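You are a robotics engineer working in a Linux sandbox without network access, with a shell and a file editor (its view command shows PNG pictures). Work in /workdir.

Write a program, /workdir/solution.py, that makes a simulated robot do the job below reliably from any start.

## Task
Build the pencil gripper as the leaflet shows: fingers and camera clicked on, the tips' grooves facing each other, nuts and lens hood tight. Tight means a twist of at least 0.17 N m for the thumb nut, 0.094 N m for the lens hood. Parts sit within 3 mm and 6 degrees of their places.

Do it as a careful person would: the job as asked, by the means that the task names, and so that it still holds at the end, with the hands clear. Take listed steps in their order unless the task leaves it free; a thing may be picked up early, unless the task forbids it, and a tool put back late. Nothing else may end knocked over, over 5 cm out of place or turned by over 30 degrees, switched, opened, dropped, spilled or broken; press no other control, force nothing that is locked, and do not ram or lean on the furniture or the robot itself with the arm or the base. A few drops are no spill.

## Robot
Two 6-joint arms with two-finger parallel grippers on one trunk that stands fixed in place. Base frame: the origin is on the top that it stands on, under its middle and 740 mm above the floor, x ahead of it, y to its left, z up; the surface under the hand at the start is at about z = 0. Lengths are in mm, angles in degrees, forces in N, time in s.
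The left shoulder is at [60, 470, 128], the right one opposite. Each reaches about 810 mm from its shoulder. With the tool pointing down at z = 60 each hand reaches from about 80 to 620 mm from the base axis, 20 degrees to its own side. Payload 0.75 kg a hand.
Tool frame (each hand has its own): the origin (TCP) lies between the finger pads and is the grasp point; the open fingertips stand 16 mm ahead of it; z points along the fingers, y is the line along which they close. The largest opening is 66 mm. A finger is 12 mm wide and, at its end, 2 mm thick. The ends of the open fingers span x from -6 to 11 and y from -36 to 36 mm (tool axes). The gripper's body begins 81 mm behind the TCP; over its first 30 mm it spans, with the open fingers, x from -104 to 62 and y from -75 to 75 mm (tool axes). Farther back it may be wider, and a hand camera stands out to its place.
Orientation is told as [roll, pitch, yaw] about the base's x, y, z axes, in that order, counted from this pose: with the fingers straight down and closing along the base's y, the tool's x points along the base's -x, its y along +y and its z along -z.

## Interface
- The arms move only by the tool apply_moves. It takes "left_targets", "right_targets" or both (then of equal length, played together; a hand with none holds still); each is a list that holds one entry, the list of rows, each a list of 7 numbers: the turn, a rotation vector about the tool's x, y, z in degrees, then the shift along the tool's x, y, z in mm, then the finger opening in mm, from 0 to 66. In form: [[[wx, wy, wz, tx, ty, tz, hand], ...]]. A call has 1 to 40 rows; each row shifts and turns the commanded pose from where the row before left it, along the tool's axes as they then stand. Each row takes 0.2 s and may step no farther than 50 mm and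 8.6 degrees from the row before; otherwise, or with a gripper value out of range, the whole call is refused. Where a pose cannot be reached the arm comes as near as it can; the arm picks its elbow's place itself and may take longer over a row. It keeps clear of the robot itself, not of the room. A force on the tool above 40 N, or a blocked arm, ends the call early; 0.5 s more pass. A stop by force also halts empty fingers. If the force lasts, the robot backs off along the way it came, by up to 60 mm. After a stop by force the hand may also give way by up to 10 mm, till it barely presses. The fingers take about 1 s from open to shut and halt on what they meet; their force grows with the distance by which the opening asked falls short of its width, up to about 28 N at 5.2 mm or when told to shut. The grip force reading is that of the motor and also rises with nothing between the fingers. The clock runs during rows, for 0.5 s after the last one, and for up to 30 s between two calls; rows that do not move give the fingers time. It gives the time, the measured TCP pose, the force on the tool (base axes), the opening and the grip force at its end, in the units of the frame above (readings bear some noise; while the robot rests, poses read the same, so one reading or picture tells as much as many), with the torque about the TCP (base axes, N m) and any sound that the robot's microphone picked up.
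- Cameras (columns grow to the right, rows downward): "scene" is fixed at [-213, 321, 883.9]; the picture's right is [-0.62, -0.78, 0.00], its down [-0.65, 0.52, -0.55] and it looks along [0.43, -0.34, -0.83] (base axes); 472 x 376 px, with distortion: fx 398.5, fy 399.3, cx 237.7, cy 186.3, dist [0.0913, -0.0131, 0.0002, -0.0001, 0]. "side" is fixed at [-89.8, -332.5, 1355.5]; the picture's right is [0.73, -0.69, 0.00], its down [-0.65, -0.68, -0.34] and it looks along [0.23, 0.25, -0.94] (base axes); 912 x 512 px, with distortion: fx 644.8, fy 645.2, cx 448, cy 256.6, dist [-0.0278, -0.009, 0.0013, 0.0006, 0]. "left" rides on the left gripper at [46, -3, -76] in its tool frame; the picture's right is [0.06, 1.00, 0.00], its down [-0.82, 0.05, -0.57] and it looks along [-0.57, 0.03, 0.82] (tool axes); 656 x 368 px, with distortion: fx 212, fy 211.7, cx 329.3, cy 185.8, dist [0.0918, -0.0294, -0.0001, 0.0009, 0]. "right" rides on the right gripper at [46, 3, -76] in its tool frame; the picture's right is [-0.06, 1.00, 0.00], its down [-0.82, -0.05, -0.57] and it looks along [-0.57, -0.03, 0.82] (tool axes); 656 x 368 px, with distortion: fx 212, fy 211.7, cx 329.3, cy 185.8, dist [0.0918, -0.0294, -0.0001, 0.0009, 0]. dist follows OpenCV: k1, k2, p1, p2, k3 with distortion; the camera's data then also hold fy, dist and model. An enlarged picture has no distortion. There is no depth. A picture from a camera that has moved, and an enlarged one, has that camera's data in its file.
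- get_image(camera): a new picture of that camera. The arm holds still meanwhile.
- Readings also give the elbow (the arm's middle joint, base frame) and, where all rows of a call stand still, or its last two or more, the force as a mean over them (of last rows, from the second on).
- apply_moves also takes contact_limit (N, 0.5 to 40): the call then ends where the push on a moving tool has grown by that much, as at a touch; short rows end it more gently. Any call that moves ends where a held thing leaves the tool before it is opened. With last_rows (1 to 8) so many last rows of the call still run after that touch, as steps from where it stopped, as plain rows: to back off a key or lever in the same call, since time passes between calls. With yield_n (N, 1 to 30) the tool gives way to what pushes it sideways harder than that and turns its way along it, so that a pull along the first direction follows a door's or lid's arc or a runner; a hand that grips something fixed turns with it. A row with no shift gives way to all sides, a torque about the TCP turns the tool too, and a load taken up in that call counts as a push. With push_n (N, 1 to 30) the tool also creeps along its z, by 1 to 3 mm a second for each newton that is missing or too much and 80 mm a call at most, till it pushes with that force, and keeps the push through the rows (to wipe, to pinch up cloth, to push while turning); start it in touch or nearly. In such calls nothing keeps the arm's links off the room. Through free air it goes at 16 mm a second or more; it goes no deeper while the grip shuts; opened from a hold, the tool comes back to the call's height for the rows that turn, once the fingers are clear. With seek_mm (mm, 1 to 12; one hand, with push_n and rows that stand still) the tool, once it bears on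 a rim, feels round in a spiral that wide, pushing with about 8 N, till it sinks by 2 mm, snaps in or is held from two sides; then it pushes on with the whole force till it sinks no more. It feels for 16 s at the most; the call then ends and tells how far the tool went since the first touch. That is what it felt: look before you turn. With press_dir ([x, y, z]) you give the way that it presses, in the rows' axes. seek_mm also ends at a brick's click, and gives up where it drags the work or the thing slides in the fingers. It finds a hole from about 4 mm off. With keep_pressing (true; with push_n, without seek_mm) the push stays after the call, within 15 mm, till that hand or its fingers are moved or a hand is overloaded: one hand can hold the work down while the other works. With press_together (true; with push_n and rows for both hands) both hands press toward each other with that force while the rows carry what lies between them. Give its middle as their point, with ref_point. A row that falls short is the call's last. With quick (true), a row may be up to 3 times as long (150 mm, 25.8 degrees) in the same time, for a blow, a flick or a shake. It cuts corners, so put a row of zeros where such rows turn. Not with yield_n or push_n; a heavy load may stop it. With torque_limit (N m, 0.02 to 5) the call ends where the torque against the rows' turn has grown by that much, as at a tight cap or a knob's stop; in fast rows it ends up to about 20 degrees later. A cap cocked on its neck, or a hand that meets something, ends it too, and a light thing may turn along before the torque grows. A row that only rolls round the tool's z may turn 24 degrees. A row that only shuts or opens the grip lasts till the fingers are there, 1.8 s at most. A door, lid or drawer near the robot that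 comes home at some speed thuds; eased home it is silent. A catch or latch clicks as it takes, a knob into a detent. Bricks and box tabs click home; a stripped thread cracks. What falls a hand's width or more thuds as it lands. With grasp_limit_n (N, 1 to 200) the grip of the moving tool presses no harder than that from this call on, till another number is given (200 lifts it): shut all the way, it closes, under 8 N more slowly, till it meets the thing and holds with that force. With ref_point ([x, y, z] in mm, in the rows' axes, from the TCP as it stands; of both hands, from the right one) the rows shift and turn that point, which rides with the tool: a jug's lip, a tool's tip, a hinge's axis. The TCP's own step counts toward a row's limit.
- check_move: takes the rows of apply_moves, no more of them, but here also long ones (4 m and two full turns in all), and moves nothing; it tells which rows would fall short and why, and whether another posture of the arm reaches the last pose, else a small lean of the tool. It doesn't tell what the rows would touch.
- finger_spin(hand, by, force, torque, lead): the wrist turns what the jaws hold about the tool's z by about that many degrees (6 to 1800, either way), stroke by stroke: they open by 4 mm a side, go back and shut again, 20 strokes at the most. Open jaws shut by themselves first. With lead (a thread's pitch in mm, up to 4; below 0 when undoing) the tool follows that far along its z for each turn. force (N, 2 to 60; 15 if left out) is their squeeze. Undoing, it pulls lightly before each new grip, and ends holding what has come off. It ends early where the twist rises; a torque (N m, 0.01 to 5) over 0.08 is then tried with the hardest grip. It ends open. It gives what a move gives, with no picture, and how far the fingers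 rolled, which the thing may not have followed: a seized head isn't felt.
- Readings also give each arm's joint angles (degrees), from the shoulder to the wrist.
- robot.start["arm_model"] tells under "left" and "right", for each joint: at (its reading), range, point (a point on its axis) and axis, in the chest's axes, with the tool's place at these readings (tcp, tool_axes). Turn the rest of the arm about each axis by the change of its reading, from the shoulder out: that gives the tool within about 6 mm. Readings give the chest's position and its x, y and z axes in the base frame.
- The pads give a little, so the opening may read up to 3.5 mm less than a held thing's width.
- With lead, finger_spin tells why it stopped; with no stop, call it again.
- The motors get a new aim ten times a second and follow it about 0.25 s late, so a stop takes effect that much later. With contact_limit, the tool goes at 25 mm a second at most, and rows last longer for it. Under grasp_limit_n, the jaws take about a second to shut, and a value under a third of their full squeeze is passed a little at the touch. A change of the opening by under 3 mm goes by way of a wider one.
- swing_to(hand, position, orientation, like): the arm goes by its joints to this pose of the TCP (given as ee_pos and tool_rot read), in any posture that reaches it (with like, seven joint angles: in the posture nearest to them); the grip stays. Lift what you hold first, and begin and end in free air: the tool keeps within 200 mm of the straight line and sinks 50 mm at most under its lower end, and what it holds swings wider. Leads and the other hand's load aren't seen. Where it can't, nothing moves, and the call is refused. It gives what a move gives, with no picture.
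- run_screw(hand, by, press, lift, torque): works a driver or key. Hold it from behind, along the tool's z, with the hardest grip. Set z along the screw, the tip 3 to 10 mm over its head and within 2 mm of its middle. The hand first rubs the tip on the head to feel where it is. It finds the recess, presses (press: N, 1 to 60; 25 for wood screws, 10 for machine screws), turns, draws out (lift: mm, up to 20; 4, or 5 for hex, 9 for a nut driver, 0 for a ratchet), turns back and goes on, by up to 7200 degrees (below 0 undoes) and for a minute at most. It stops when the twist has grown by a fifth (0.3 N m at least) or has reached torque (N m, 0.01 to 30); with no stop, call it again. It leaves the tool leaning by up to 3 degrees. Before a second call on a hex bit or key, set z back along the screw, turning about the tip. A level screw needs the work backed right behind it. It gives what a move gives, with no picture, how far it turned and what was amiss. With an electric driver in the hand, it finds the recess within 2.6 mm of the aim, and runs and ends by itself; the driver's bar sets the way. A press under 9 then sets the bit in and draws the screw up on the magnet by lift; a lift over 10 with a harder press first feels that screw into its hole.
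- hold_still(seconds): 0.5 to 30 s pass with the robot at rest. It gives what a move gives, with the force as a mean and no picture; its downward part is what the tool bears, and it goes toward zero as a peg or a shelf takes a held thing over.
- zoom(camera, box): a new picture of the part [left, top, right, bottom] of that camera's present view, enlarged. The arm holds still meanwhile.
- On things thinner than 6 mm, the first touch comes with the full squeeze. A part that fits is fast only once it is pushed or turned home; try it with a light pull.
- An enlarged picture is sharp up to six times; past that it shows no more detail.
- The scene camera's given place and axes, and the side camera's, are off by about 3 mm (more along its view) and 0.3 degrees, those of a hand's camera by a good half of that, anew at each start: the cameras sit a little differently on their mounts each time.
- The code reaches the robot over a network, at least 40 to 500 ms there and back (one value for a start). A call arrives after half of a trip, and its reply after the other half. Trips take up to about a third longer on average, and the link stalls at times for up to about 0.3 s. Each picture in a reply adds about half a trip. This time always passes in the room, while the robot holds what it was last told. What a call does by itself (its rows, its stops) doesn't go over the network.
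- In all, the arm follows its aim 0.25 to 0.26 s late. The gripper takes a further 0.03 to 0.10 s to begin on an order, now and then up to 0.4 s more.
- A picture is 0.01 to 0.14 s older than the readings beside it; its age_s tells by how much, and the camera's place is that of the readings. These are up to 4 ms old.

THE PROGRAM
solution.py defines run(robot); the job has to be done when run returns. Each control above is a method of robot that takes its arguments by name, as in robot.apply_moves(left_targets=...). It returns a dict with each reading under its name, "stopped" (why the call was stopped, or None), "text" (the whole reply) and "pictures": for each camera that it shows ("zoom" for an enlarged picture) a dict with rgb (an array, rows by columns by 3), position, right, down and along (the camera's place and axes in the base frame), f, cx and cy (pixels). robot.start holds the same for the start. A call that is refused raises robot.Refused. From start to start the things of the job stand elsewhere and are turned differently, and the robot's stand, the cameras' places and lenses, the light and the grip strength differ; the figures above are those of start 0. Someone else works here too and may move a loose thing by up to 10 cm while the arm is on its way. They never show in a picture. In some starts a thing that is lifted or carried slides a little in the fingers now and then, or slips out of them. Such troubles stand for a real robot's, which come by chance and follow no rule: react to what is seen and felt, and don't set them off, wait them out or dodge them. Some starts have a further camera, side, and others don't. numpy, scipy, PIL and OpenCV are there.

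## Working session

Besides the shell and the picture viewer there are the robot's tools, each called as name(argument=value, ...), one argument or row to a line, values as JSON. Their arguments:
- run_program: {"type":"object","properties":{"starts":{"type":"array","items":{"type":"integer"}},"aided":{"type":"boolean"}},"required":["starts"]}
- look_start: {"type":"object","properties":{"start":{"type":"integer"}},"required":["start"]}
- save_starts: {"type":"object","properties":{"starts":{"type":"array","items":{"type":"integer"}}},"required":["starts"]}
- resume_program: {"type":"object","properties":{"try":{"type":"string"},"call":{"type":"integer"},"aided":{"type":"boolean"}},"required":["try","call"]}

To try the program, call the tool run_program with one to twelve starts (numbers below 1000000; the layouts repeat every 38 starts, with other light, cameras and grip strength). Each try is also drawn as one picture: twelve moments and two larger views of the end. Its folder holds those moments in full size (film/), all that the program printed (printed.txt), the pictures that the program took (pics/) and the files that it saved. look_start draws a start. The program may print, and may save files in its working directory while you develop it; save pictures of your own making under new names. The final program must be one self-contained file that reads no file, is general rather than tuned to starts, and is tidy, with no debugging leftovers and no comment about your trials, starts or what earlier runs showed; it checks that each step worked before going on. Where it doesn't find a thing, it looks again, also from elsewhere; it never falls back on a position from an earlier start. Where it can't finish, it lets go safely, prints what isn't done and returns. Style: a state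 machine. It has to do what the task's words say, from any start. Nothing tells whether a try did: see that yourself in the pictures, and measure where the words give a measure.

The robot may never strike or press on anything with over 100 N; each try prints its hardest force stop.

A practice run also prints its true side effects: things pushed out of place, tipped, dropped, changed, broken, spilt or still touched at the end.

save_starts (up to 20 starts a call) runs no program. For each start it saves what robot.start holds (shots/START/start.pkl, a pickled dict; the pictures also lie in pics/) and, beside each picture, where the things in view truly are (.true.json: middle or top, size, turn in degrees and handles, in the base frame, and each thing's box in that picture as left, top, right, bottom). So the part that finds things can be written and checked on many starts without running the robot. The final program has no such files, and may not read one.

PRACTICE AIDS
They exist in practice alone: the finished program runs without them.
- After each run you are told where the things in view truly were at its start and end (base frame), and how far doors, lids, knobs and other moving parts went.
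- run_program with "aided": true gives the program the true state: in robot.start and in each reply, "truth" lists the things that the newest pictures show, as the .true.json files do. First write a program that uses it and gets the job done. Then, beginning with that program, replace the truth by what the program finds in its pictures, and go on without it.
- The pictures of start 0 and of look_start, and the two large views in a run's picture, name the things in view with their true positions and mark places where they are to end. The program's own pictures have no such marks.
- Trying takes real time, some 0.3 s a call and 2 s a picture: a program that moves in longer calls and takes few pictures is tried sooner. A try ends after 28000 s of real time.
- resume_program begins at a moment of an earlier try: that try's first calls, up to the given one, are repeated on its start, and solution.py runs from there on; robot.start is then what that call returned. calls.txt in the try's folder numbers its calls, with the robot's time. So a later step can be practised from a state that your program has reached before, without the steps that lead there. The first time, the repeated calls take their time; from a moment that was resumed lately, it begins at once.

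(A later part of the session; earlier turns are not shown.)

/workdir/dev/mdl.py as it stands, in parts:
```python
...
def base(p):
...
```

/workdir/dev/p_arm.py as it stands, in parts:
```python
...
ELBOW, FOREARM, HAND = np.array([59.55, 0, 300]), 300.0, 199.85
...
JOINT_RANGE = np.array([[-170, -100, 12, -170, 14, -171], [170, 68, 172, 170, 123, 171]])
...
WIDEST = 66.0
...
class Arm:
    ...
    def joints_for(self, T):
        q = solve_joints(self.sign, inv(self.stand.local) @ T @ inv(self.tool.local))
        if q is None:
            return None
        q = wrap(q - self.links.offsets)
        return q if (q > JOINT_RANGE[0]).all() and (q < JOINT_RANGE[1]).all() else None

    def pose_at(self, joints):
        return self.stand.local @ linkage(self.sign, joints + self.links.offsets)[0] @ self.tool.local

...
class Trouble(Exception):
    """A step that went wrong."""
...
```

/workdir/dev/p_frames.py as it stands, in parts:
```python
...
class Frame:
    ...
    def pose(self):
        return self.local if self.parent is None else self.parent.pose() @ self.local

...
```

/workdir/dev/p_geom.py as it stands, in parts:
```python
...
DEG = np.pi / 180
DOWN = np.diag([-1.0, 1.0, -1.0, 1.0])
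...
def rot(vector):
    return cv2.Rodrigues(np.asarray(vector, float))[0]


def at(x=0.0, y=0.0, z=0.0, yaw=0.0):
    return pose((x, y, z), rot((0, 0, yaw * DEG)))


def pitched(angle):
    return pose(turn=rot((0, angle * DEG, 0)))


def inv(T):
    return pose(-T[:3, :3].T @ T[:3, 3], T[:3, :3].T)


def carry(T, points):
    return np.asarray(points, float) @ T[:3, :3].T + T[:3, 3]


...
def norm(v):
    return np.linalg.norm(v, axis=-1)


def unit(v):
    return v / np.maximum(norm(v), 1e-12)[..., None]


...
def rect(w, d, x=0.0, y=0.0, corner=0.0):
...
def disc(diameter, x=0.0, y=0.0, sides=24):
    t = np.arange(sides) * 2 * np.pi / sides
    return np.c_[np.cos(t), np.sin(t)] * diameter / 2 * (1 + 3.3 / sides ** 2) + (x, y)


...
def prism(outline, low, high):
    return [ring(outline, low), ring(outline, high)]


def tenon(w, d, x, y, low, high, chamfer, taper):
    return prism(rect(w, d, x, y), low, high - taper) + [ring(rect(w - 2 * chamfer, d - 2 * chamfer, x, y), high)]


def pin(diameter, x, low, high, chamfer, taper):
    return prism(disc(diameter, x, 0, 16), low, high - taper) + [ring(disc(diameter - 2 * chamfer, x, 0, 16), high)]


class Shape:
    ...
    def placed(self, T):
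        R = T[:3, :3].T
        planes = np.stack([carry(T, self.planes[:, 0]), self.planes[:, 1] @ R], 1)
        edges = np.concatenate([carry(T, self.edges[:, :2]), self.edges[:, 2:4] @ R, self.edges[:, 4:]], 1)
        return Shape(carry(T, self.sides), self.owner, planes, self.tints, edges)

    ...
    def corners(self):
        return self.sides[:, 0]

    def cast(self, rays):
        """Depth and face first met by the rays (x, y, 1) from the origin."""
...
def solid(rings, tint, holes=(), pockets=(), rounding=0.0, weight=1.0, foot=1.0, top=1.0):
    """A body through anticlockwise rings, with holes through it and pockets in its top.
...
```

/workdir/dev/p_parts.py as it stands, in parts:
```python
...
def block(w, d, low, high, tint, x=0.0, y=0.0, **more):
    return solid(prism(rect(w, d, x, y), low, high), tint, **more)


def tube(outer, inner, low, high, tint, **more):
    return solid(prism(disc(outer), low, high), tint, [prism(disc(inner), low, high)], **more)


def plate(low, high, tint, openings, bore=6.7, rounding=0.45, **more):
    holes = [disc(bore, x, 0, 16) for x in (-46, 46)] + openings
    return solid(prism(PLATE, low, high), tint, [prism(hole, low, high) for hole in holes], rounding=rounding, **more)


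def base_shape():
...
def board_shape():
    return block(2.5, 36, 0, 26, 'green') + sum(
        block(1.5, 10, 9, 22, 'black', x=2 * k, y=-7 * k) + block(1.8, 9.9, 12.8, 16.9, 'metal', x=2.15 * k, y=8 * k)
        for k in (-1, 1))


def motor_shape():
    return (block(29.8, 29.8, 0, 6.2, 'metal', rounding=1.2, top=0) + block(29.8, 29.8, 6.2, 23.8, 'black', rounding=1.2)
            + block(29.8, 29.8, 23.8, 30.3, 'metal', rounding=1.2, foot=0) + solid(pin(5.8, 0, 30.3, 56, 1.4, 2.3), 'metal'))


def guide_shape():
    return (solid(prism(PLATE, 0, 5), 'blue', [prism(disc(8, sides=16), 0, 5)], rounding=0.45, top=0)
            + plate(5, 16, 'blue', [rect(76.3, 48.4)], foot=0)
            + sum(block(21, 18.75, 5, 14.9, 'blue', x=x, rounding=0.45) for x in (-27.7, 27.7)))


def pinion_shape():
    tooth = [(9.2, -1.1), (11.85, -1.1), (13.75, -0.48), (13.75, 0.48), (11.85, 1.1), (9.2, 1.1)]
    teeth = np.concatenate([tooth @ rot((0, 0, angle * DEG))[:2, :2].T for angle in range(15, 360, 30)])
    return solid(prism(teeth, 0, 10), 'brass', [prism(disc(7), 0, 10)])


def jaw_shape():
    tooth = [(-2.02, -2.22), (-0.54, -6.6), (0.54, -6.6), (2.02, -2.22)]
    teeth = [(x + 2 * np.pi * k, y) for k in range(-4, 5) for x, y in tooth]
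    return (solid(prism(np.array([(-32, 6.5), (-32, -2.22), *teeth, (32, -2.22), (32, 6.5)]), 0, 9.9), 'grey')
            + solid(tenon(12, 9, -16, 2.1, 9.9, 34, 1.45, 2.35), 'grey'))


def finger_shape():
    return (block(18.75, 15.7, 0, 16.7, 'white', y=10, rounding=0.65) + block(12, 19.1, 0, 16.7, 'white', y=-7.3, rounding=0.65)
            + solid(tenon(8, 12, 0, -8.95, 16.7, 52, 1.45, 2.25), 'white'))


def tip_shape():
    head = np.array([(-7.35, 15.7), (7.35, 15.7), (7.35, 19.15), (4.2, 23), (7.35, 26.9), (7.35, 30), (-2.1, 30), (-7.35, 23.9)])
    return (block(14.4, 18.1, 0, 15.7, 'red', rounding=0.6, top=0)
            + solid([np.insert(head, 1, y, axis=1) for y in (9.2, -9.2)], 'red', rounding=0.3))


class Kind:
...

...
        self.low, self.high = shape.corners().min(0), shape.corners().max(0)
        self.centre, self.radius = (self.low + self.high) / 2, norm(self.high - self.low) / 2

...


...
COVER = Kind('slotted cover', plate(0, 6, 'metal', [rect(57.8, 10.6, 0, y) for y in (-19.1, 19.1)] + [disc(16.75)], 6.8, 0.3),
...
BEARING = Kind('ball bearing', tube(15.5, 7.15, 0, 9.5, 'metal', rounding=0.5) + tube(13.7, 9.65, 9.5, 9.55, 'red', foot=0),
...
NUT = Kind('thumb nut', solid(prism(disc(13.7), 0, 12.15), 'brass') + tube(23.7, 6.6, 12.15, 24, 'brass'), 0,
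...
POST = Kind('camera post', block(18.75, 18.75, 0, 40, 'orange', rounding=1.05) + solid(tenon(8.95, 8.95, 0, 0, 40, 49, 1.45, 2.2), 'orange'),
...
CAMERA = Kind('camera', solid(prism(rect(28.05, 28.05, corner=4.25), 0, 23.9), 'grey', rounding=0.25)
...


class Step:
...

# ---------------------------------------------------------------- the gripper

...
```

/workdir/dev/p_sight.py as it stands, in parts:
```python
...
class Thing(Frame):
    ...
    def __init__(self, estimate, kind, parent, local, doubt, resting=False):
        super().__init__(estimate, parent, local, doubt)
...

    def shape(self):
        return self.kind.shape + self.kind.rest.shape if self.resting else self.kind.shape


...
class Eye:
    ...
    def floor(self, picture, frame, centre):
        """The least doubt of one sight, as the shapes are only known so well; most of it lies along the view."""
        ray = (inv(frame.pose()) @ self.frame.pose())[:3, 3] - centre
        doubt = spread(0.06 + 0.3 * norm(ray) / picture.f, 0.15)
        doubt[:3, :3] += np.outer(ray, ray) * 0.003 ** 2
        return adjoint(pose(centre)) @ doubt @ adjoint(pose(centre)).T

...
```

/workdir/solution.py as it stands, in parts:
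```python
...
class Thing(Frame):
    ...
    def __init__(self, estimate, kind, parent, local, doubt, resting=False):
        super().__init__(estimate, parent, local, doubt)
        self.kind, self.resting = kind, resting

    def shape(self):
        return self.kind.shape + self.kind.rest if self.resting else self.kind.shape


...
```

View /tmp/v.png

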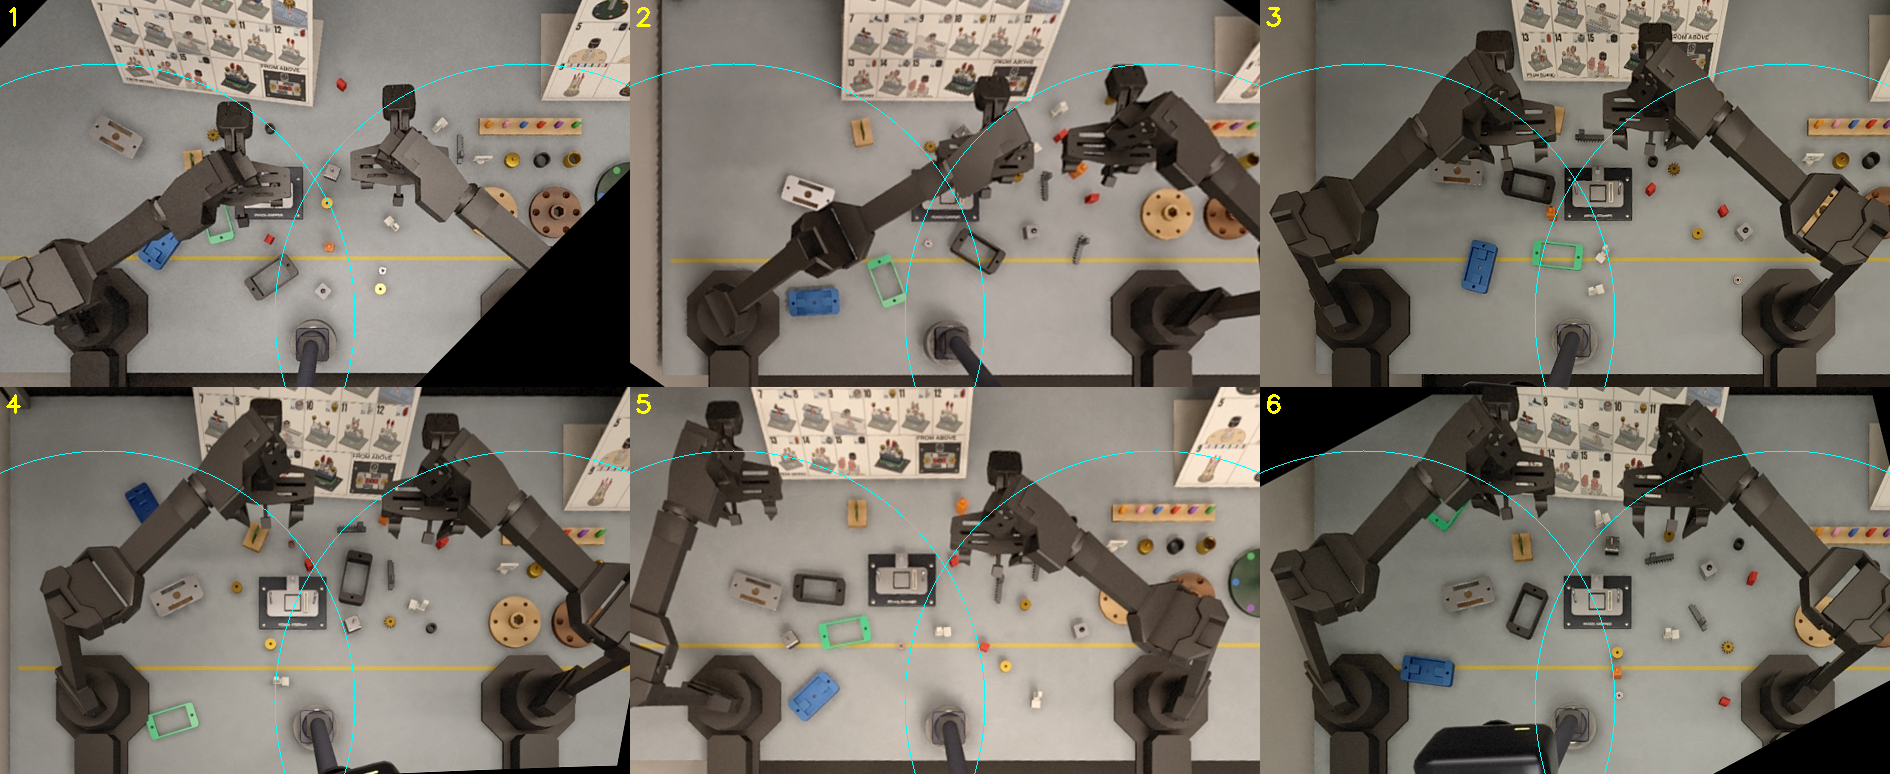

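```bash
cd /workdir/dev && python - <<'E'
import re
s=open('p_parts.py').read()
a=s.index('class Kind:');b=s.index('# ---------------------------------------------------------------- the gripper')
new='''class Kind:
    """A sort of thing. It looks the same again after a turn of period degrees (0: it is round).
    A grip is the point between the finger ends, the turn of their closing line from y, and the width there.
    rest is what the part comes on."""

    def __init__(self, name, shape, period, grips=(), rest=None, threaded=False):
        self.name, self.shape, self.period, self.grips = name, shape, period, grips
        self.rest, self.threaded = rest, threaded
        self.low, self.high = shape.corners().min(0), shape.corners().max(0)
        self.centre, self.radius = (self.low + self.high) / 2, norm(self.high - self.low) / 2

    def turns(self):
        return [at(yaw=angle) for angle in range(0, 360, self.period or 15)]


HOLDER = Kind('board holder', block(40.1, 56, -5, 7.65, 'wood', rounding=0.45), 180)
STAND = Kind('cover stand', block(70.1, 40.3, -12, 0, 'wood'), 180)
BASE = Kind('base', base_shape(), 360)
BOARD = Kind('driver board', board_shape(), 180, [((0, 0, 12), 0, 36)], HOLDER)
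MOTOR = Kind('motor', motor_shape(), 90, [((0, 0, 14), 0, 29.8)])
RING = Kind('light ring', plate(0, 8, 'mint', [rect(76, 48.1)], 6.4), 180, [((0, 0, 2), 0, 56)])
SHELL = Kind('motor shell', plate(0, 24, 'black', [rect(76.1, 48.1)], 6.9), 180, [((0, 0, 10), 0, 56)])
GUIDE = Kind('jaw guide', guide_shape(), 180, [((0, 0, 4), 0, 56)])
PINION = Kind('pinion', pinion_shape(), 30, [((0, 0, 2.5), 0, 26.8)])
JAW = Kind('toothed jaw', jaw_shape(), 360, [((-16, 2.1, 16), 0, 9), ((-16, 2.1, 16), 90, 12)])
COVER = Kind('slotted cover', plate(0, 6, 'metal', [rect(57.8, 10.6, 0, y) for y in (-19.1, 19.1)] + [disc(16.75)], 6.8, 0.3),
             180, [((0, 0, 1.3), 0, 56)], STAND)
BEARING = Kind('ball bearing', tube(15.5, 7.15, 0, 9.5, 'metal', rounding=0.5) + tube(13.7, 9.65, 9.5, 9.55, 'red', foot=0),
               0, [((0, 0, 5), 0, 15.5)])
NUT = Kind('thumb nut', solid(prism(disc(13.7), 0, 12.15), 'brass') + tube(23.7, 6.6, 12.15, 24, 'brass'), 0,
           [((0, 0, 11), 0, 23.7)], threaded=True)
FINGER = Kind('gripper finger', finger_shape(), 360, [((0, 10, 6), 90, 18.75), ((0, -8.95, 24), 90, 8), ((0, -8.95, 24), 0, 12)])
TIP = Kind('grooved tip', tip_shape(), 360, [((0, 0, 10), 0, 18.3)])
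POST = Kind('camera post', block(18.75, 18.75, 0, 40, 'orange', rounding=1.05) + solid(tenon(8.95, 8.95, 0, 0, 40, 49, 1.45, 2.2), 'orange'),
            90, [((0, 0, 26), 0, 18.75)])
CAMERA = Kind('camera', solid(prism(rect(28.05, 28.05, corner=4.25), 0, 23.9), 'grey', rounding=0.25)
              + solid(pin(11.45, 0, 23.9, 30.7, 0.9, 1.2), 'black'), 90, [((0, 0, 11), 0, 28)])
HOOD = Kind('lens hood', tube(21.8, 12.45, 0, 13.9, 'black'), 0, [((0, 0, 2.5), 0, 21.8)], threaded=True)


class Step:
    """A part's seat on the base and the height of its origin when it first meets what takes it, which is the part of
    step on, or the base. lead is the point of the part that has to be placed best, to within play mm."""

    def __init__(self, kind, seat, entry, on=None, lead=(0, 0, 0), play=0.5):
        self.kind, self.seat, self.entry, self.on, self.lead, self.play = kind, seat, entry, on, np.array(lead, float), play


STEPS = [Step(BOARD, at(28, 0, 28), 35.7, play=0.3), Step(MOTOR, at(0, 0, 28), 32.8, play=0.4),
         Step(RING, at(0, 0, 28), 93.1, play=0.4), Step(SHELL, at(0, 0, 36), 93.1), Step(GUIDE, at(0, 0, 60), 93.1),
         Step(PINION, at(0, 0, 65), 84, 1),
         Step(JAW, at(0, 16.9, 65), 76, 4, play=0.35), Step(JAW, at(0, -16.9, 65, 180), 76, 4, play=0.35),
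         Step(COVER, at(0, 0, 76), 99), Step(BEARING, at(0, 0, 75), 84, 1, play=0.35),
         Step(NUT, at(-46, 0, 82), 93.1), Step(NUT, at(46, 0, 82), 93.1),
         Step(FINGER, at(-16, 9, 82.5), 99, 6, (0, 10, 0)), Step(FINGER, at(16, -9, 82.5, 180), 99, 7, (0, 10, 0)),
         Step(TIP, at(-16, 0, 120), 134.5, 12), Step(TIP, at(16, 0, 120, 180), 134.5, 13),
         Step(POST, at(0, 48.1, 28), 43.9), Step(CAMERA, at(0, 48.1, 68), 77, 16), Step(HOOD, at(0, 48.1, 92), 98.7, 17)]


'''
open('p_parts.py','w').write(s[:a]+new+s[b:])
s=open('p_sight.py').read()
s=s.replace("self.kind.shape + self.kind.rest if self.resting","self.kind.shape + self.kind.rest.shape if self.resting")
open('p_sight.py','w').write(s)
E
cat > p_plan.py <<'E'
from p_sight import *

# ---------------------------------------------------------------- planning

def lattice(low, high, step):
    axes = [np.linspace(a, b, int(np.ceil((b - a) / step)) + 1) for a, b in zip(low, high)]
    return np.stack(np.meshgrid(*axes, indexing='ij'), -1).reshape(-1, len(axes))


def finger_points():
    levels = np.array([(-70, -22, 27, 4, 32), (-52, -26, 31, 4, 34), (-44, -23, 28.5, 4, 34), (-38, -20, 24, 4, 32),
                       (-30, -17.5, 17.5, 4, 23), (16, -1.5, 8.7, 0, 1.7)])
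    points = []
    for z in np.r_[-70:-10:6, -10:17:2]:
        back, front, inner, outer = (np.interp(z, levels[:, 0], column) for column in levels.T[1:])
        points.append(lattice((back, inner, z), (front, outer, z), 5))
    return np.concatenate(points)


FINGER_POINTS = finger_points()
BODY_POINTS = np.concatenate([lattice(low, high, 7) for low, high in (
    ((-25, -77, -72), (25, 77, -72)), ((-110, -22, -94), (-25, 22, -94)), ((25, -22, -72), (62, 22, -72)),
    ((-115, -50, -135), (70, 50, -135)))])


def hand_points(opening):
    one = FINGER_POINTS + (0, opening / 2, 0)
    return np.concatenate([one, one * (1, -1, 1), BODY_POINTS])


class Terrain:
    """The height of what stands on each square millimetre of the table, grown sideways by several margins."""
    CORNER, SIZE, MARGINS = np.array([-200, -900]), np.array([1100, 1800]), (1, 4, 12)

    def __init__(self, things):
        height = np.zeros(self.SIZE, np.float32)
        for thing in things:
            low, relief = self.relief(thing)
            first, last = np.clip([low - self.CORNER, low - self.CORNER + relief.shape], 0, self.SIZE)
            skip = first - (low - self.CORNER)
            patch = height[first[0]:last[0], first[1]:last[1]]
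            np.maximum(patch, relief[skip[0]:skip[0] + patch.shape[0], skip[1]:skip[1] + patch.shape[1]], out=patch)
        self.maps = {m: cv2.dilate(height, cv2.getStructuringElement(cv2.MORPH_ELLIPSE, (2 * m + 1,) * 2)) for m in self.MARGINS}

    @staticmethod
    def relief(thing):
        T = thing.pose()
        if thing.relief is None or abs((T - thing.relief[0])[:3] * (60, 60, 60, 1)).max() > 0.5:
            shape, far = thing.shape().placed(T), 1e5
            low, high = np.floor(shape.corners().min(0)[:2]), np.ceil(shape.corners().max(0)[:2])
            above = pose((*low, far)) @ np.diag([1.0, -1, -1, 1])
            depth = shape.placed(inv(above)).cast(lattice((0, 0), high - low, 1) * (1, -1) / far)[0]
            thing.relief = T, low.astype(int), np.maximum(far - depth, 0).reshape((high - low).astype(int) + 1)
        return thing.relief[1:]

    def clearance(self, points, margin):
        """How high the lowest of the points is above what lies within the margin of it."""
        cells = np.clip(np.round(points[:, :2]).astype(int) - self.CORNER, 0, self.SIZE - 1)
        return (points[:, 2] - self.maps[margin][cells[:, 0], cells[:, 1]]).min()


def strain(arm, T):
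    """How ill a pose suits an arm; infinite where it lies beyond it."""
    q = arm.joints_for(T)
    if q is None or (q - JOINT_RANGE[0] < (3, 3, 8, 3, 3, 4)).any() or (JOINT_RANGE[1] - q < (3, 2, 3, 3, 3, 4)).any():
        return np.inf
    wrist = T[:3, 3] - HAND * T[:3, 2] - arm.shoulder[:3, 3]
    return max(0, norm(wrist) - 565) / 20 + max(0, 200 - norm(wrist[:2])) / 20 + 0.1 * (q[5] / 170) ** 2


def joints_near(arm, T):
    """Joints that bring the tool's point to T's, with the hand leaning toward the shoulder as far as that takes."""
    across = unit(np.cross(T[:3, 3] - arm.shoulder[:3, 3], (0, 0, 1)))
    for lean in range(0, 60, 2):
        leaning = pose(T[:3, 3], rot(across * lean * DEG) @ T[:3, :3])
        q = arm.joints_for(leaning)
        if q is not None and q[2] > JOINT_RANGE[0, 2] + 10:
            return q
    return None


def raised(T, height):
    return pose((0, 0, height)) @ T


def route(arm, goal, terrain, points):
    """Legs of joint angles that lead up, across and down to the joints of the goal, as low as is clear."""
    start = arm.joints
    ends = [arm.pose_at(q) for q in (start, goal)]
    count = int(max(norm(ends[0][:3, 3] - ends[1][:3, 3]) / 15, abs(goal - start).max() / 6)) + 2
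    across = [arm.pose_at(start + t * (goal - start)) for t in np.linspace(0, 1, count)]
    for height in max(T[2, 3] for T in ends) + np.arange(0, 260, 15):
        level = [joints_near(arm, raised(T, height - T[2, 3])) for T in across]
        if all(q is not None and terrain.clearance(carry(arm.pose_at(q), points), 12) > 10 for q in level):
            up, down = ([joints_near(arm, raised(T, dz)) for dz in np.arange(8, height - T[2, 3], 8)] for T in ends)
            if all(q is not None for q in up + down):
                return [start, *up, level[0]], level, [level[-1], *down[::-1], goal]
    raise Trouble('no clear way was found')


class Hold:
    """A way to hold a part: the tool's pose in the part's axes, the part's width there, and how ill it serves."""

    def __init__(self, tool, width, cost):
        self.tool, self.width, self.cost = tool, width, cost

    def turned(self, turn):
        return Hold(turn @ self.tool, self.width, self.cost)


def holds(kind, straight=False):
    for rank, (point, yaw, width) in enumerate(kind.grips):
        for flip in (0, 180) if kind.period == 360 else (0,):
            for pitch in (0,) if straight else (0, -8, 8, -16, 16, -24, 24, -32, 32):
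                end = raised(at(*point, yaw + flip), 3.5 * abs(np.sin(pitch * DEG)))
                yield Hold(end @ DOWN @ pitched(pitch) @ pose((0 if straight else -3, 0, -16)), width, abs(pitch) / 10 + 0.5 * rank)


class Stance:
    """A hand at a part: the turn of the part's symmetry that it uses, the fingers' opening, and how ill that serves."""

    def __init__(self, cost=np.inf, turn=None, opening=None):
        self.cost, self.turn, self.opening = cost, turn, opening


def best_stance(arm, kind, T, hold, terrain, rise, gaps, sink=0.0):
    """The best way for the arm to have the hold on a part at T, and to rise from there.
    The finger ends may meet things over the last sink mm."""
    best = Stance()
    for turn in kind.turns():
        tool = T @ turn @ hold.tool
        cost = max(strain(arm, tool), strain(arm, raised(tool, rise)))
        for gap, margin, extra in gaps:
            opening = min(hold.width + 2 * gap, WIDEST)
            if cost + extra < best.cost and terrain.clearance(carry(tool, hand_points(opening)), margin) > 0.3 - sink:
                best = Stance(cost + extra, turn, opening)
    return best


PICKING = ((7, 12, 0), (5, 4, 0.4), (4, 1, 1.5), (2.5, 1, 3))
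PLACING = ((4, 4, 0), (3, 1, 0.7), (1.5, 1, 2))
E
python - <<'E'
s=open('/workdir/dev/p_sight.py').read()
s=s.replace("self.kind, self.resting = kind, resting","self.kind, self.resting, self.relief = kind, resting, None")
open('/workdir/dev/p_sight.py','w').write(s)
E
cd /workdir && grep -rl check_move runs/*/calls.txt | head; python - <<'E'
import pickle
s=pickle.load(open('/workdir/shots/0/start.pkl','rb'));print(s.keys());print(s['text'])
E
sed -n 80,84p runs/015_start0/calls.txt | cut -c1-400; grep -m1 "contact_limit" runs/015_start0/trace.txt;grep -m1 "passed its limit" runs/015_start0/trace.txt; cat shots/0/pics/000_side.true.json | head -30
```

```text
runs/007_start0/calls.txt
runs/011_start0/calls.txt
runs/011_start2/calls.txt
dict_keys(['stopped', 'text', 't', 'left_ee_pos', 'left_tool_rot', 'left_contact_force', 'left_wrist_torque', 'left_gripper_width', 'left_grasp_force', 'left_joint angles', 'left_elbow', 'right_ee_pos', 'right_tool_rot', 'right_contact_force', 'right_wrist_torque', 'right_gripper_width', 'right_grasp_force', 'right_joint angles', 'right_elbow', 'chest position', 'chest axes', 'pictures', 'arm_model'])
t: 0.0
left_ee_pos: [288.8, 30.4, 250.4]
left_tool_rot: [0.7, 0.3, 0.0]
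left_contact_force: [0.5, 0.2, 0.2]
left_wrist_torque: [-0.05, -0.01, -0.04]
left_gripper_width: 66.0
left_grasp_force: 0.1
left_joint angles: [62.5, 34.5, 0.0, 34.3, 0.0, 112.0, 62.4]
left_elbow: [161.0, 276.0, 342.1]
right_ee_pos: [298.8, -190.2, 252.4]
right_tool_rot: [-0.4, 0.4, 0.1]
right_contact_force: [-0.1, -0.1, -0.7]
right_wrist_torque: [0.0, -0.02, -0.01]
right_gripper_width: 66.0
right_grasp_force: 0.1
right_joint angles: [49.5, 2.2, 0.0, 82.8, 0.1, 95.6, 49.3]
right_elbow: [106.0, -416.1, 426.0]
chest position: [0.1, 0.1, 128.0]
chest axes: [[1.0, 0.0, 0.0], [0.0, 1.0, 0.0], [0.0, 0.0, 1.0]]
80 133.6 s apply_moves
81 135.1 s apply_moves
82 136.3 s apply_moves
83 137.5 s apply_moves
84 138.8 s apply_moves
[90]      apply r 2 [ 327.9 -222.1   16.8] lag [ 0.02  3.38  1.26 -0.01 -5.46  0.35] F [-2.2, -2.3, -0.7] Mz 0.0 w 0.0 g 0.1 {'contact_limit': 6} stops so far: 6, the hardest at 50 N stopped in row 1 (right hand): the force on the tool changed by as much as was asked; the commanded pose now lies on the row's line, as far along as the tool got
[82]      apply r 4 [ 328.8 -219.2   16.7] lag [-0.07  1.73  0.31 -0.32 -1.53  0.24] F [-0.6, 1.0, 0.1] Mz -0.03 w 0.0 g 0.1  stops so far: 1, the hardest at 44 N stopped in row 3 (right hand): the force on the tool passed its limit at 44 N (the readings are from after the stop); the commanded pose is now the measured one
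{"time_s": 0.0, "things": [{"name": "gripper motor", "centre": [488.0, 218.0, 28.0], "size": [30.0, 30.0, 56.0], "yaw": -159.0, "tilt": 0, "foot_top_z": [0.0, 56.0]}, {"name": "driver board", "centre": [349.0, 167.0, 18.0], "size": [6.0, 36.0, 26.0], "yaw": -83.0, "tilt": 0, "foot_top_z": [5.0, 31.0], "box": [432, 181, 441, 192]}, {"name": "light ring", "centre": [151.0, 64.0, 4.0], "size": [110.0, 56.0, 8.0], "yaw": 135.0, "tilt": 0, "foot_top_z": [0.0, 8.0], "box": [379, 261, 429, 287]}, {"name": "motor shell", "centre": [91.0, 262.0, 12.0], "size": [110.0, 56.0, 24.0], "yaw": -96.0, "tilt": 0, "foot_top_z": [0.0, 24.0], "box": [302, 204, 349, 255]}, {"name": "jaw guide", "centre": [217.0, 238.0, 8.0], "size": [110.0, 56.0, 16.0], "yaw": -84.0, "tilt": 0, "foot_top_z": [0.0, 16.0], "box": [350, 181, 400, 225]}, {"name": "pinion", "centre": [288.0, 73.0, 5.0], "size": [27.0, 27.0, 10.0], "yaw": 64.0, "tilt": 0, "foot_top_z": [0.0, 10.0], "box": [440, 225, 452, 238]}, {"name": "slotted cover", "centre": [320.0, 274.0, 15.0], "size": [110.0, 56.0, 6.0], "yaw": -117.0, "tilt": 0, "foot_top_z": [12.0, 18.0], "box": [380, 146, 414, 187]}, {"name": "ball bearing", "centre": [177.0, -109.0, 5.0], "size": [16.0, 15.0, 9.0], "yaw": -13.0, "tilt": 0, "foot_top_z": [0.0, 9.0], "box": [463, 317, 471, 325]}, {"name": "toothed jaw", "centre": [255.0, -281.0, 17.0], "size": [64.0, 13.0, 34.0], "yaw": 113.0, "tilt": 0, "foot_top_z": [0.0, 34.0], "box": [534, 346, 565, 363]}, {"name": "grooved tip", "centre": [129.0, -355.0, 15.0], "size": [15.0, 19.0, 30.0], "yaw": 74.0, "tilt": 0, "foot_top_z": [0.0, 30.0], "box": [528, 415, 540, 427]}, {"name": "toothed jaw", "centre": [247.0, -176.0, 17.0], "size": [64.0, 13.0, 34.0], "yaw": -59.0, "tilt": 0, "foot_top_z": [0.0, 34.0], "box": [497,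 313, 527, 328]}, {"name": "grooved tip", "centre": [193.0, -179.0, 15.0], "size": [15.0, 19.0, 30.0], "yaw": -21.0, "tilt": 0, "foot_top_z": [0.0, 30.0], "box": [490, 332, 501, 345]}, {"name": "camera post", "centre": [168.0, -257.0, 25.0], "size": [19.0, 19.0, 49.0], "yaw": 127.0, "tilt": 0, "foot_top_z": [0.0, 49.0], "box": [508, 366, 520, 380]}, {"name": "thumb nut", "centre": [371.0, 85.0, 12.0], "size": [24.0, 23.0, 24.0], "yaw": 35.0, "tilt": 0, "foot_top_z": [0.0, 24.0], "box": [464, 197, 471, 208]}, {"name": "gripper finger", "centre": [232.0, -352.0, 26.0], "size": [19.0, 35.0, 52.0], "yaw": -75.0, "tilt": 0, "foot_top_z": [0.0, 52.0], "box": [560, 376, 570, 395]}, {"name": "thumb nut", "centre": [329.0, -391.0, 12.0], "size": [24.0, 23.0, 24.0], "yaw": -73.0, "tilt": 0, "foot_top_z": [0.0, 24.0], "box": [607, 360, 620, 372]}]}
```

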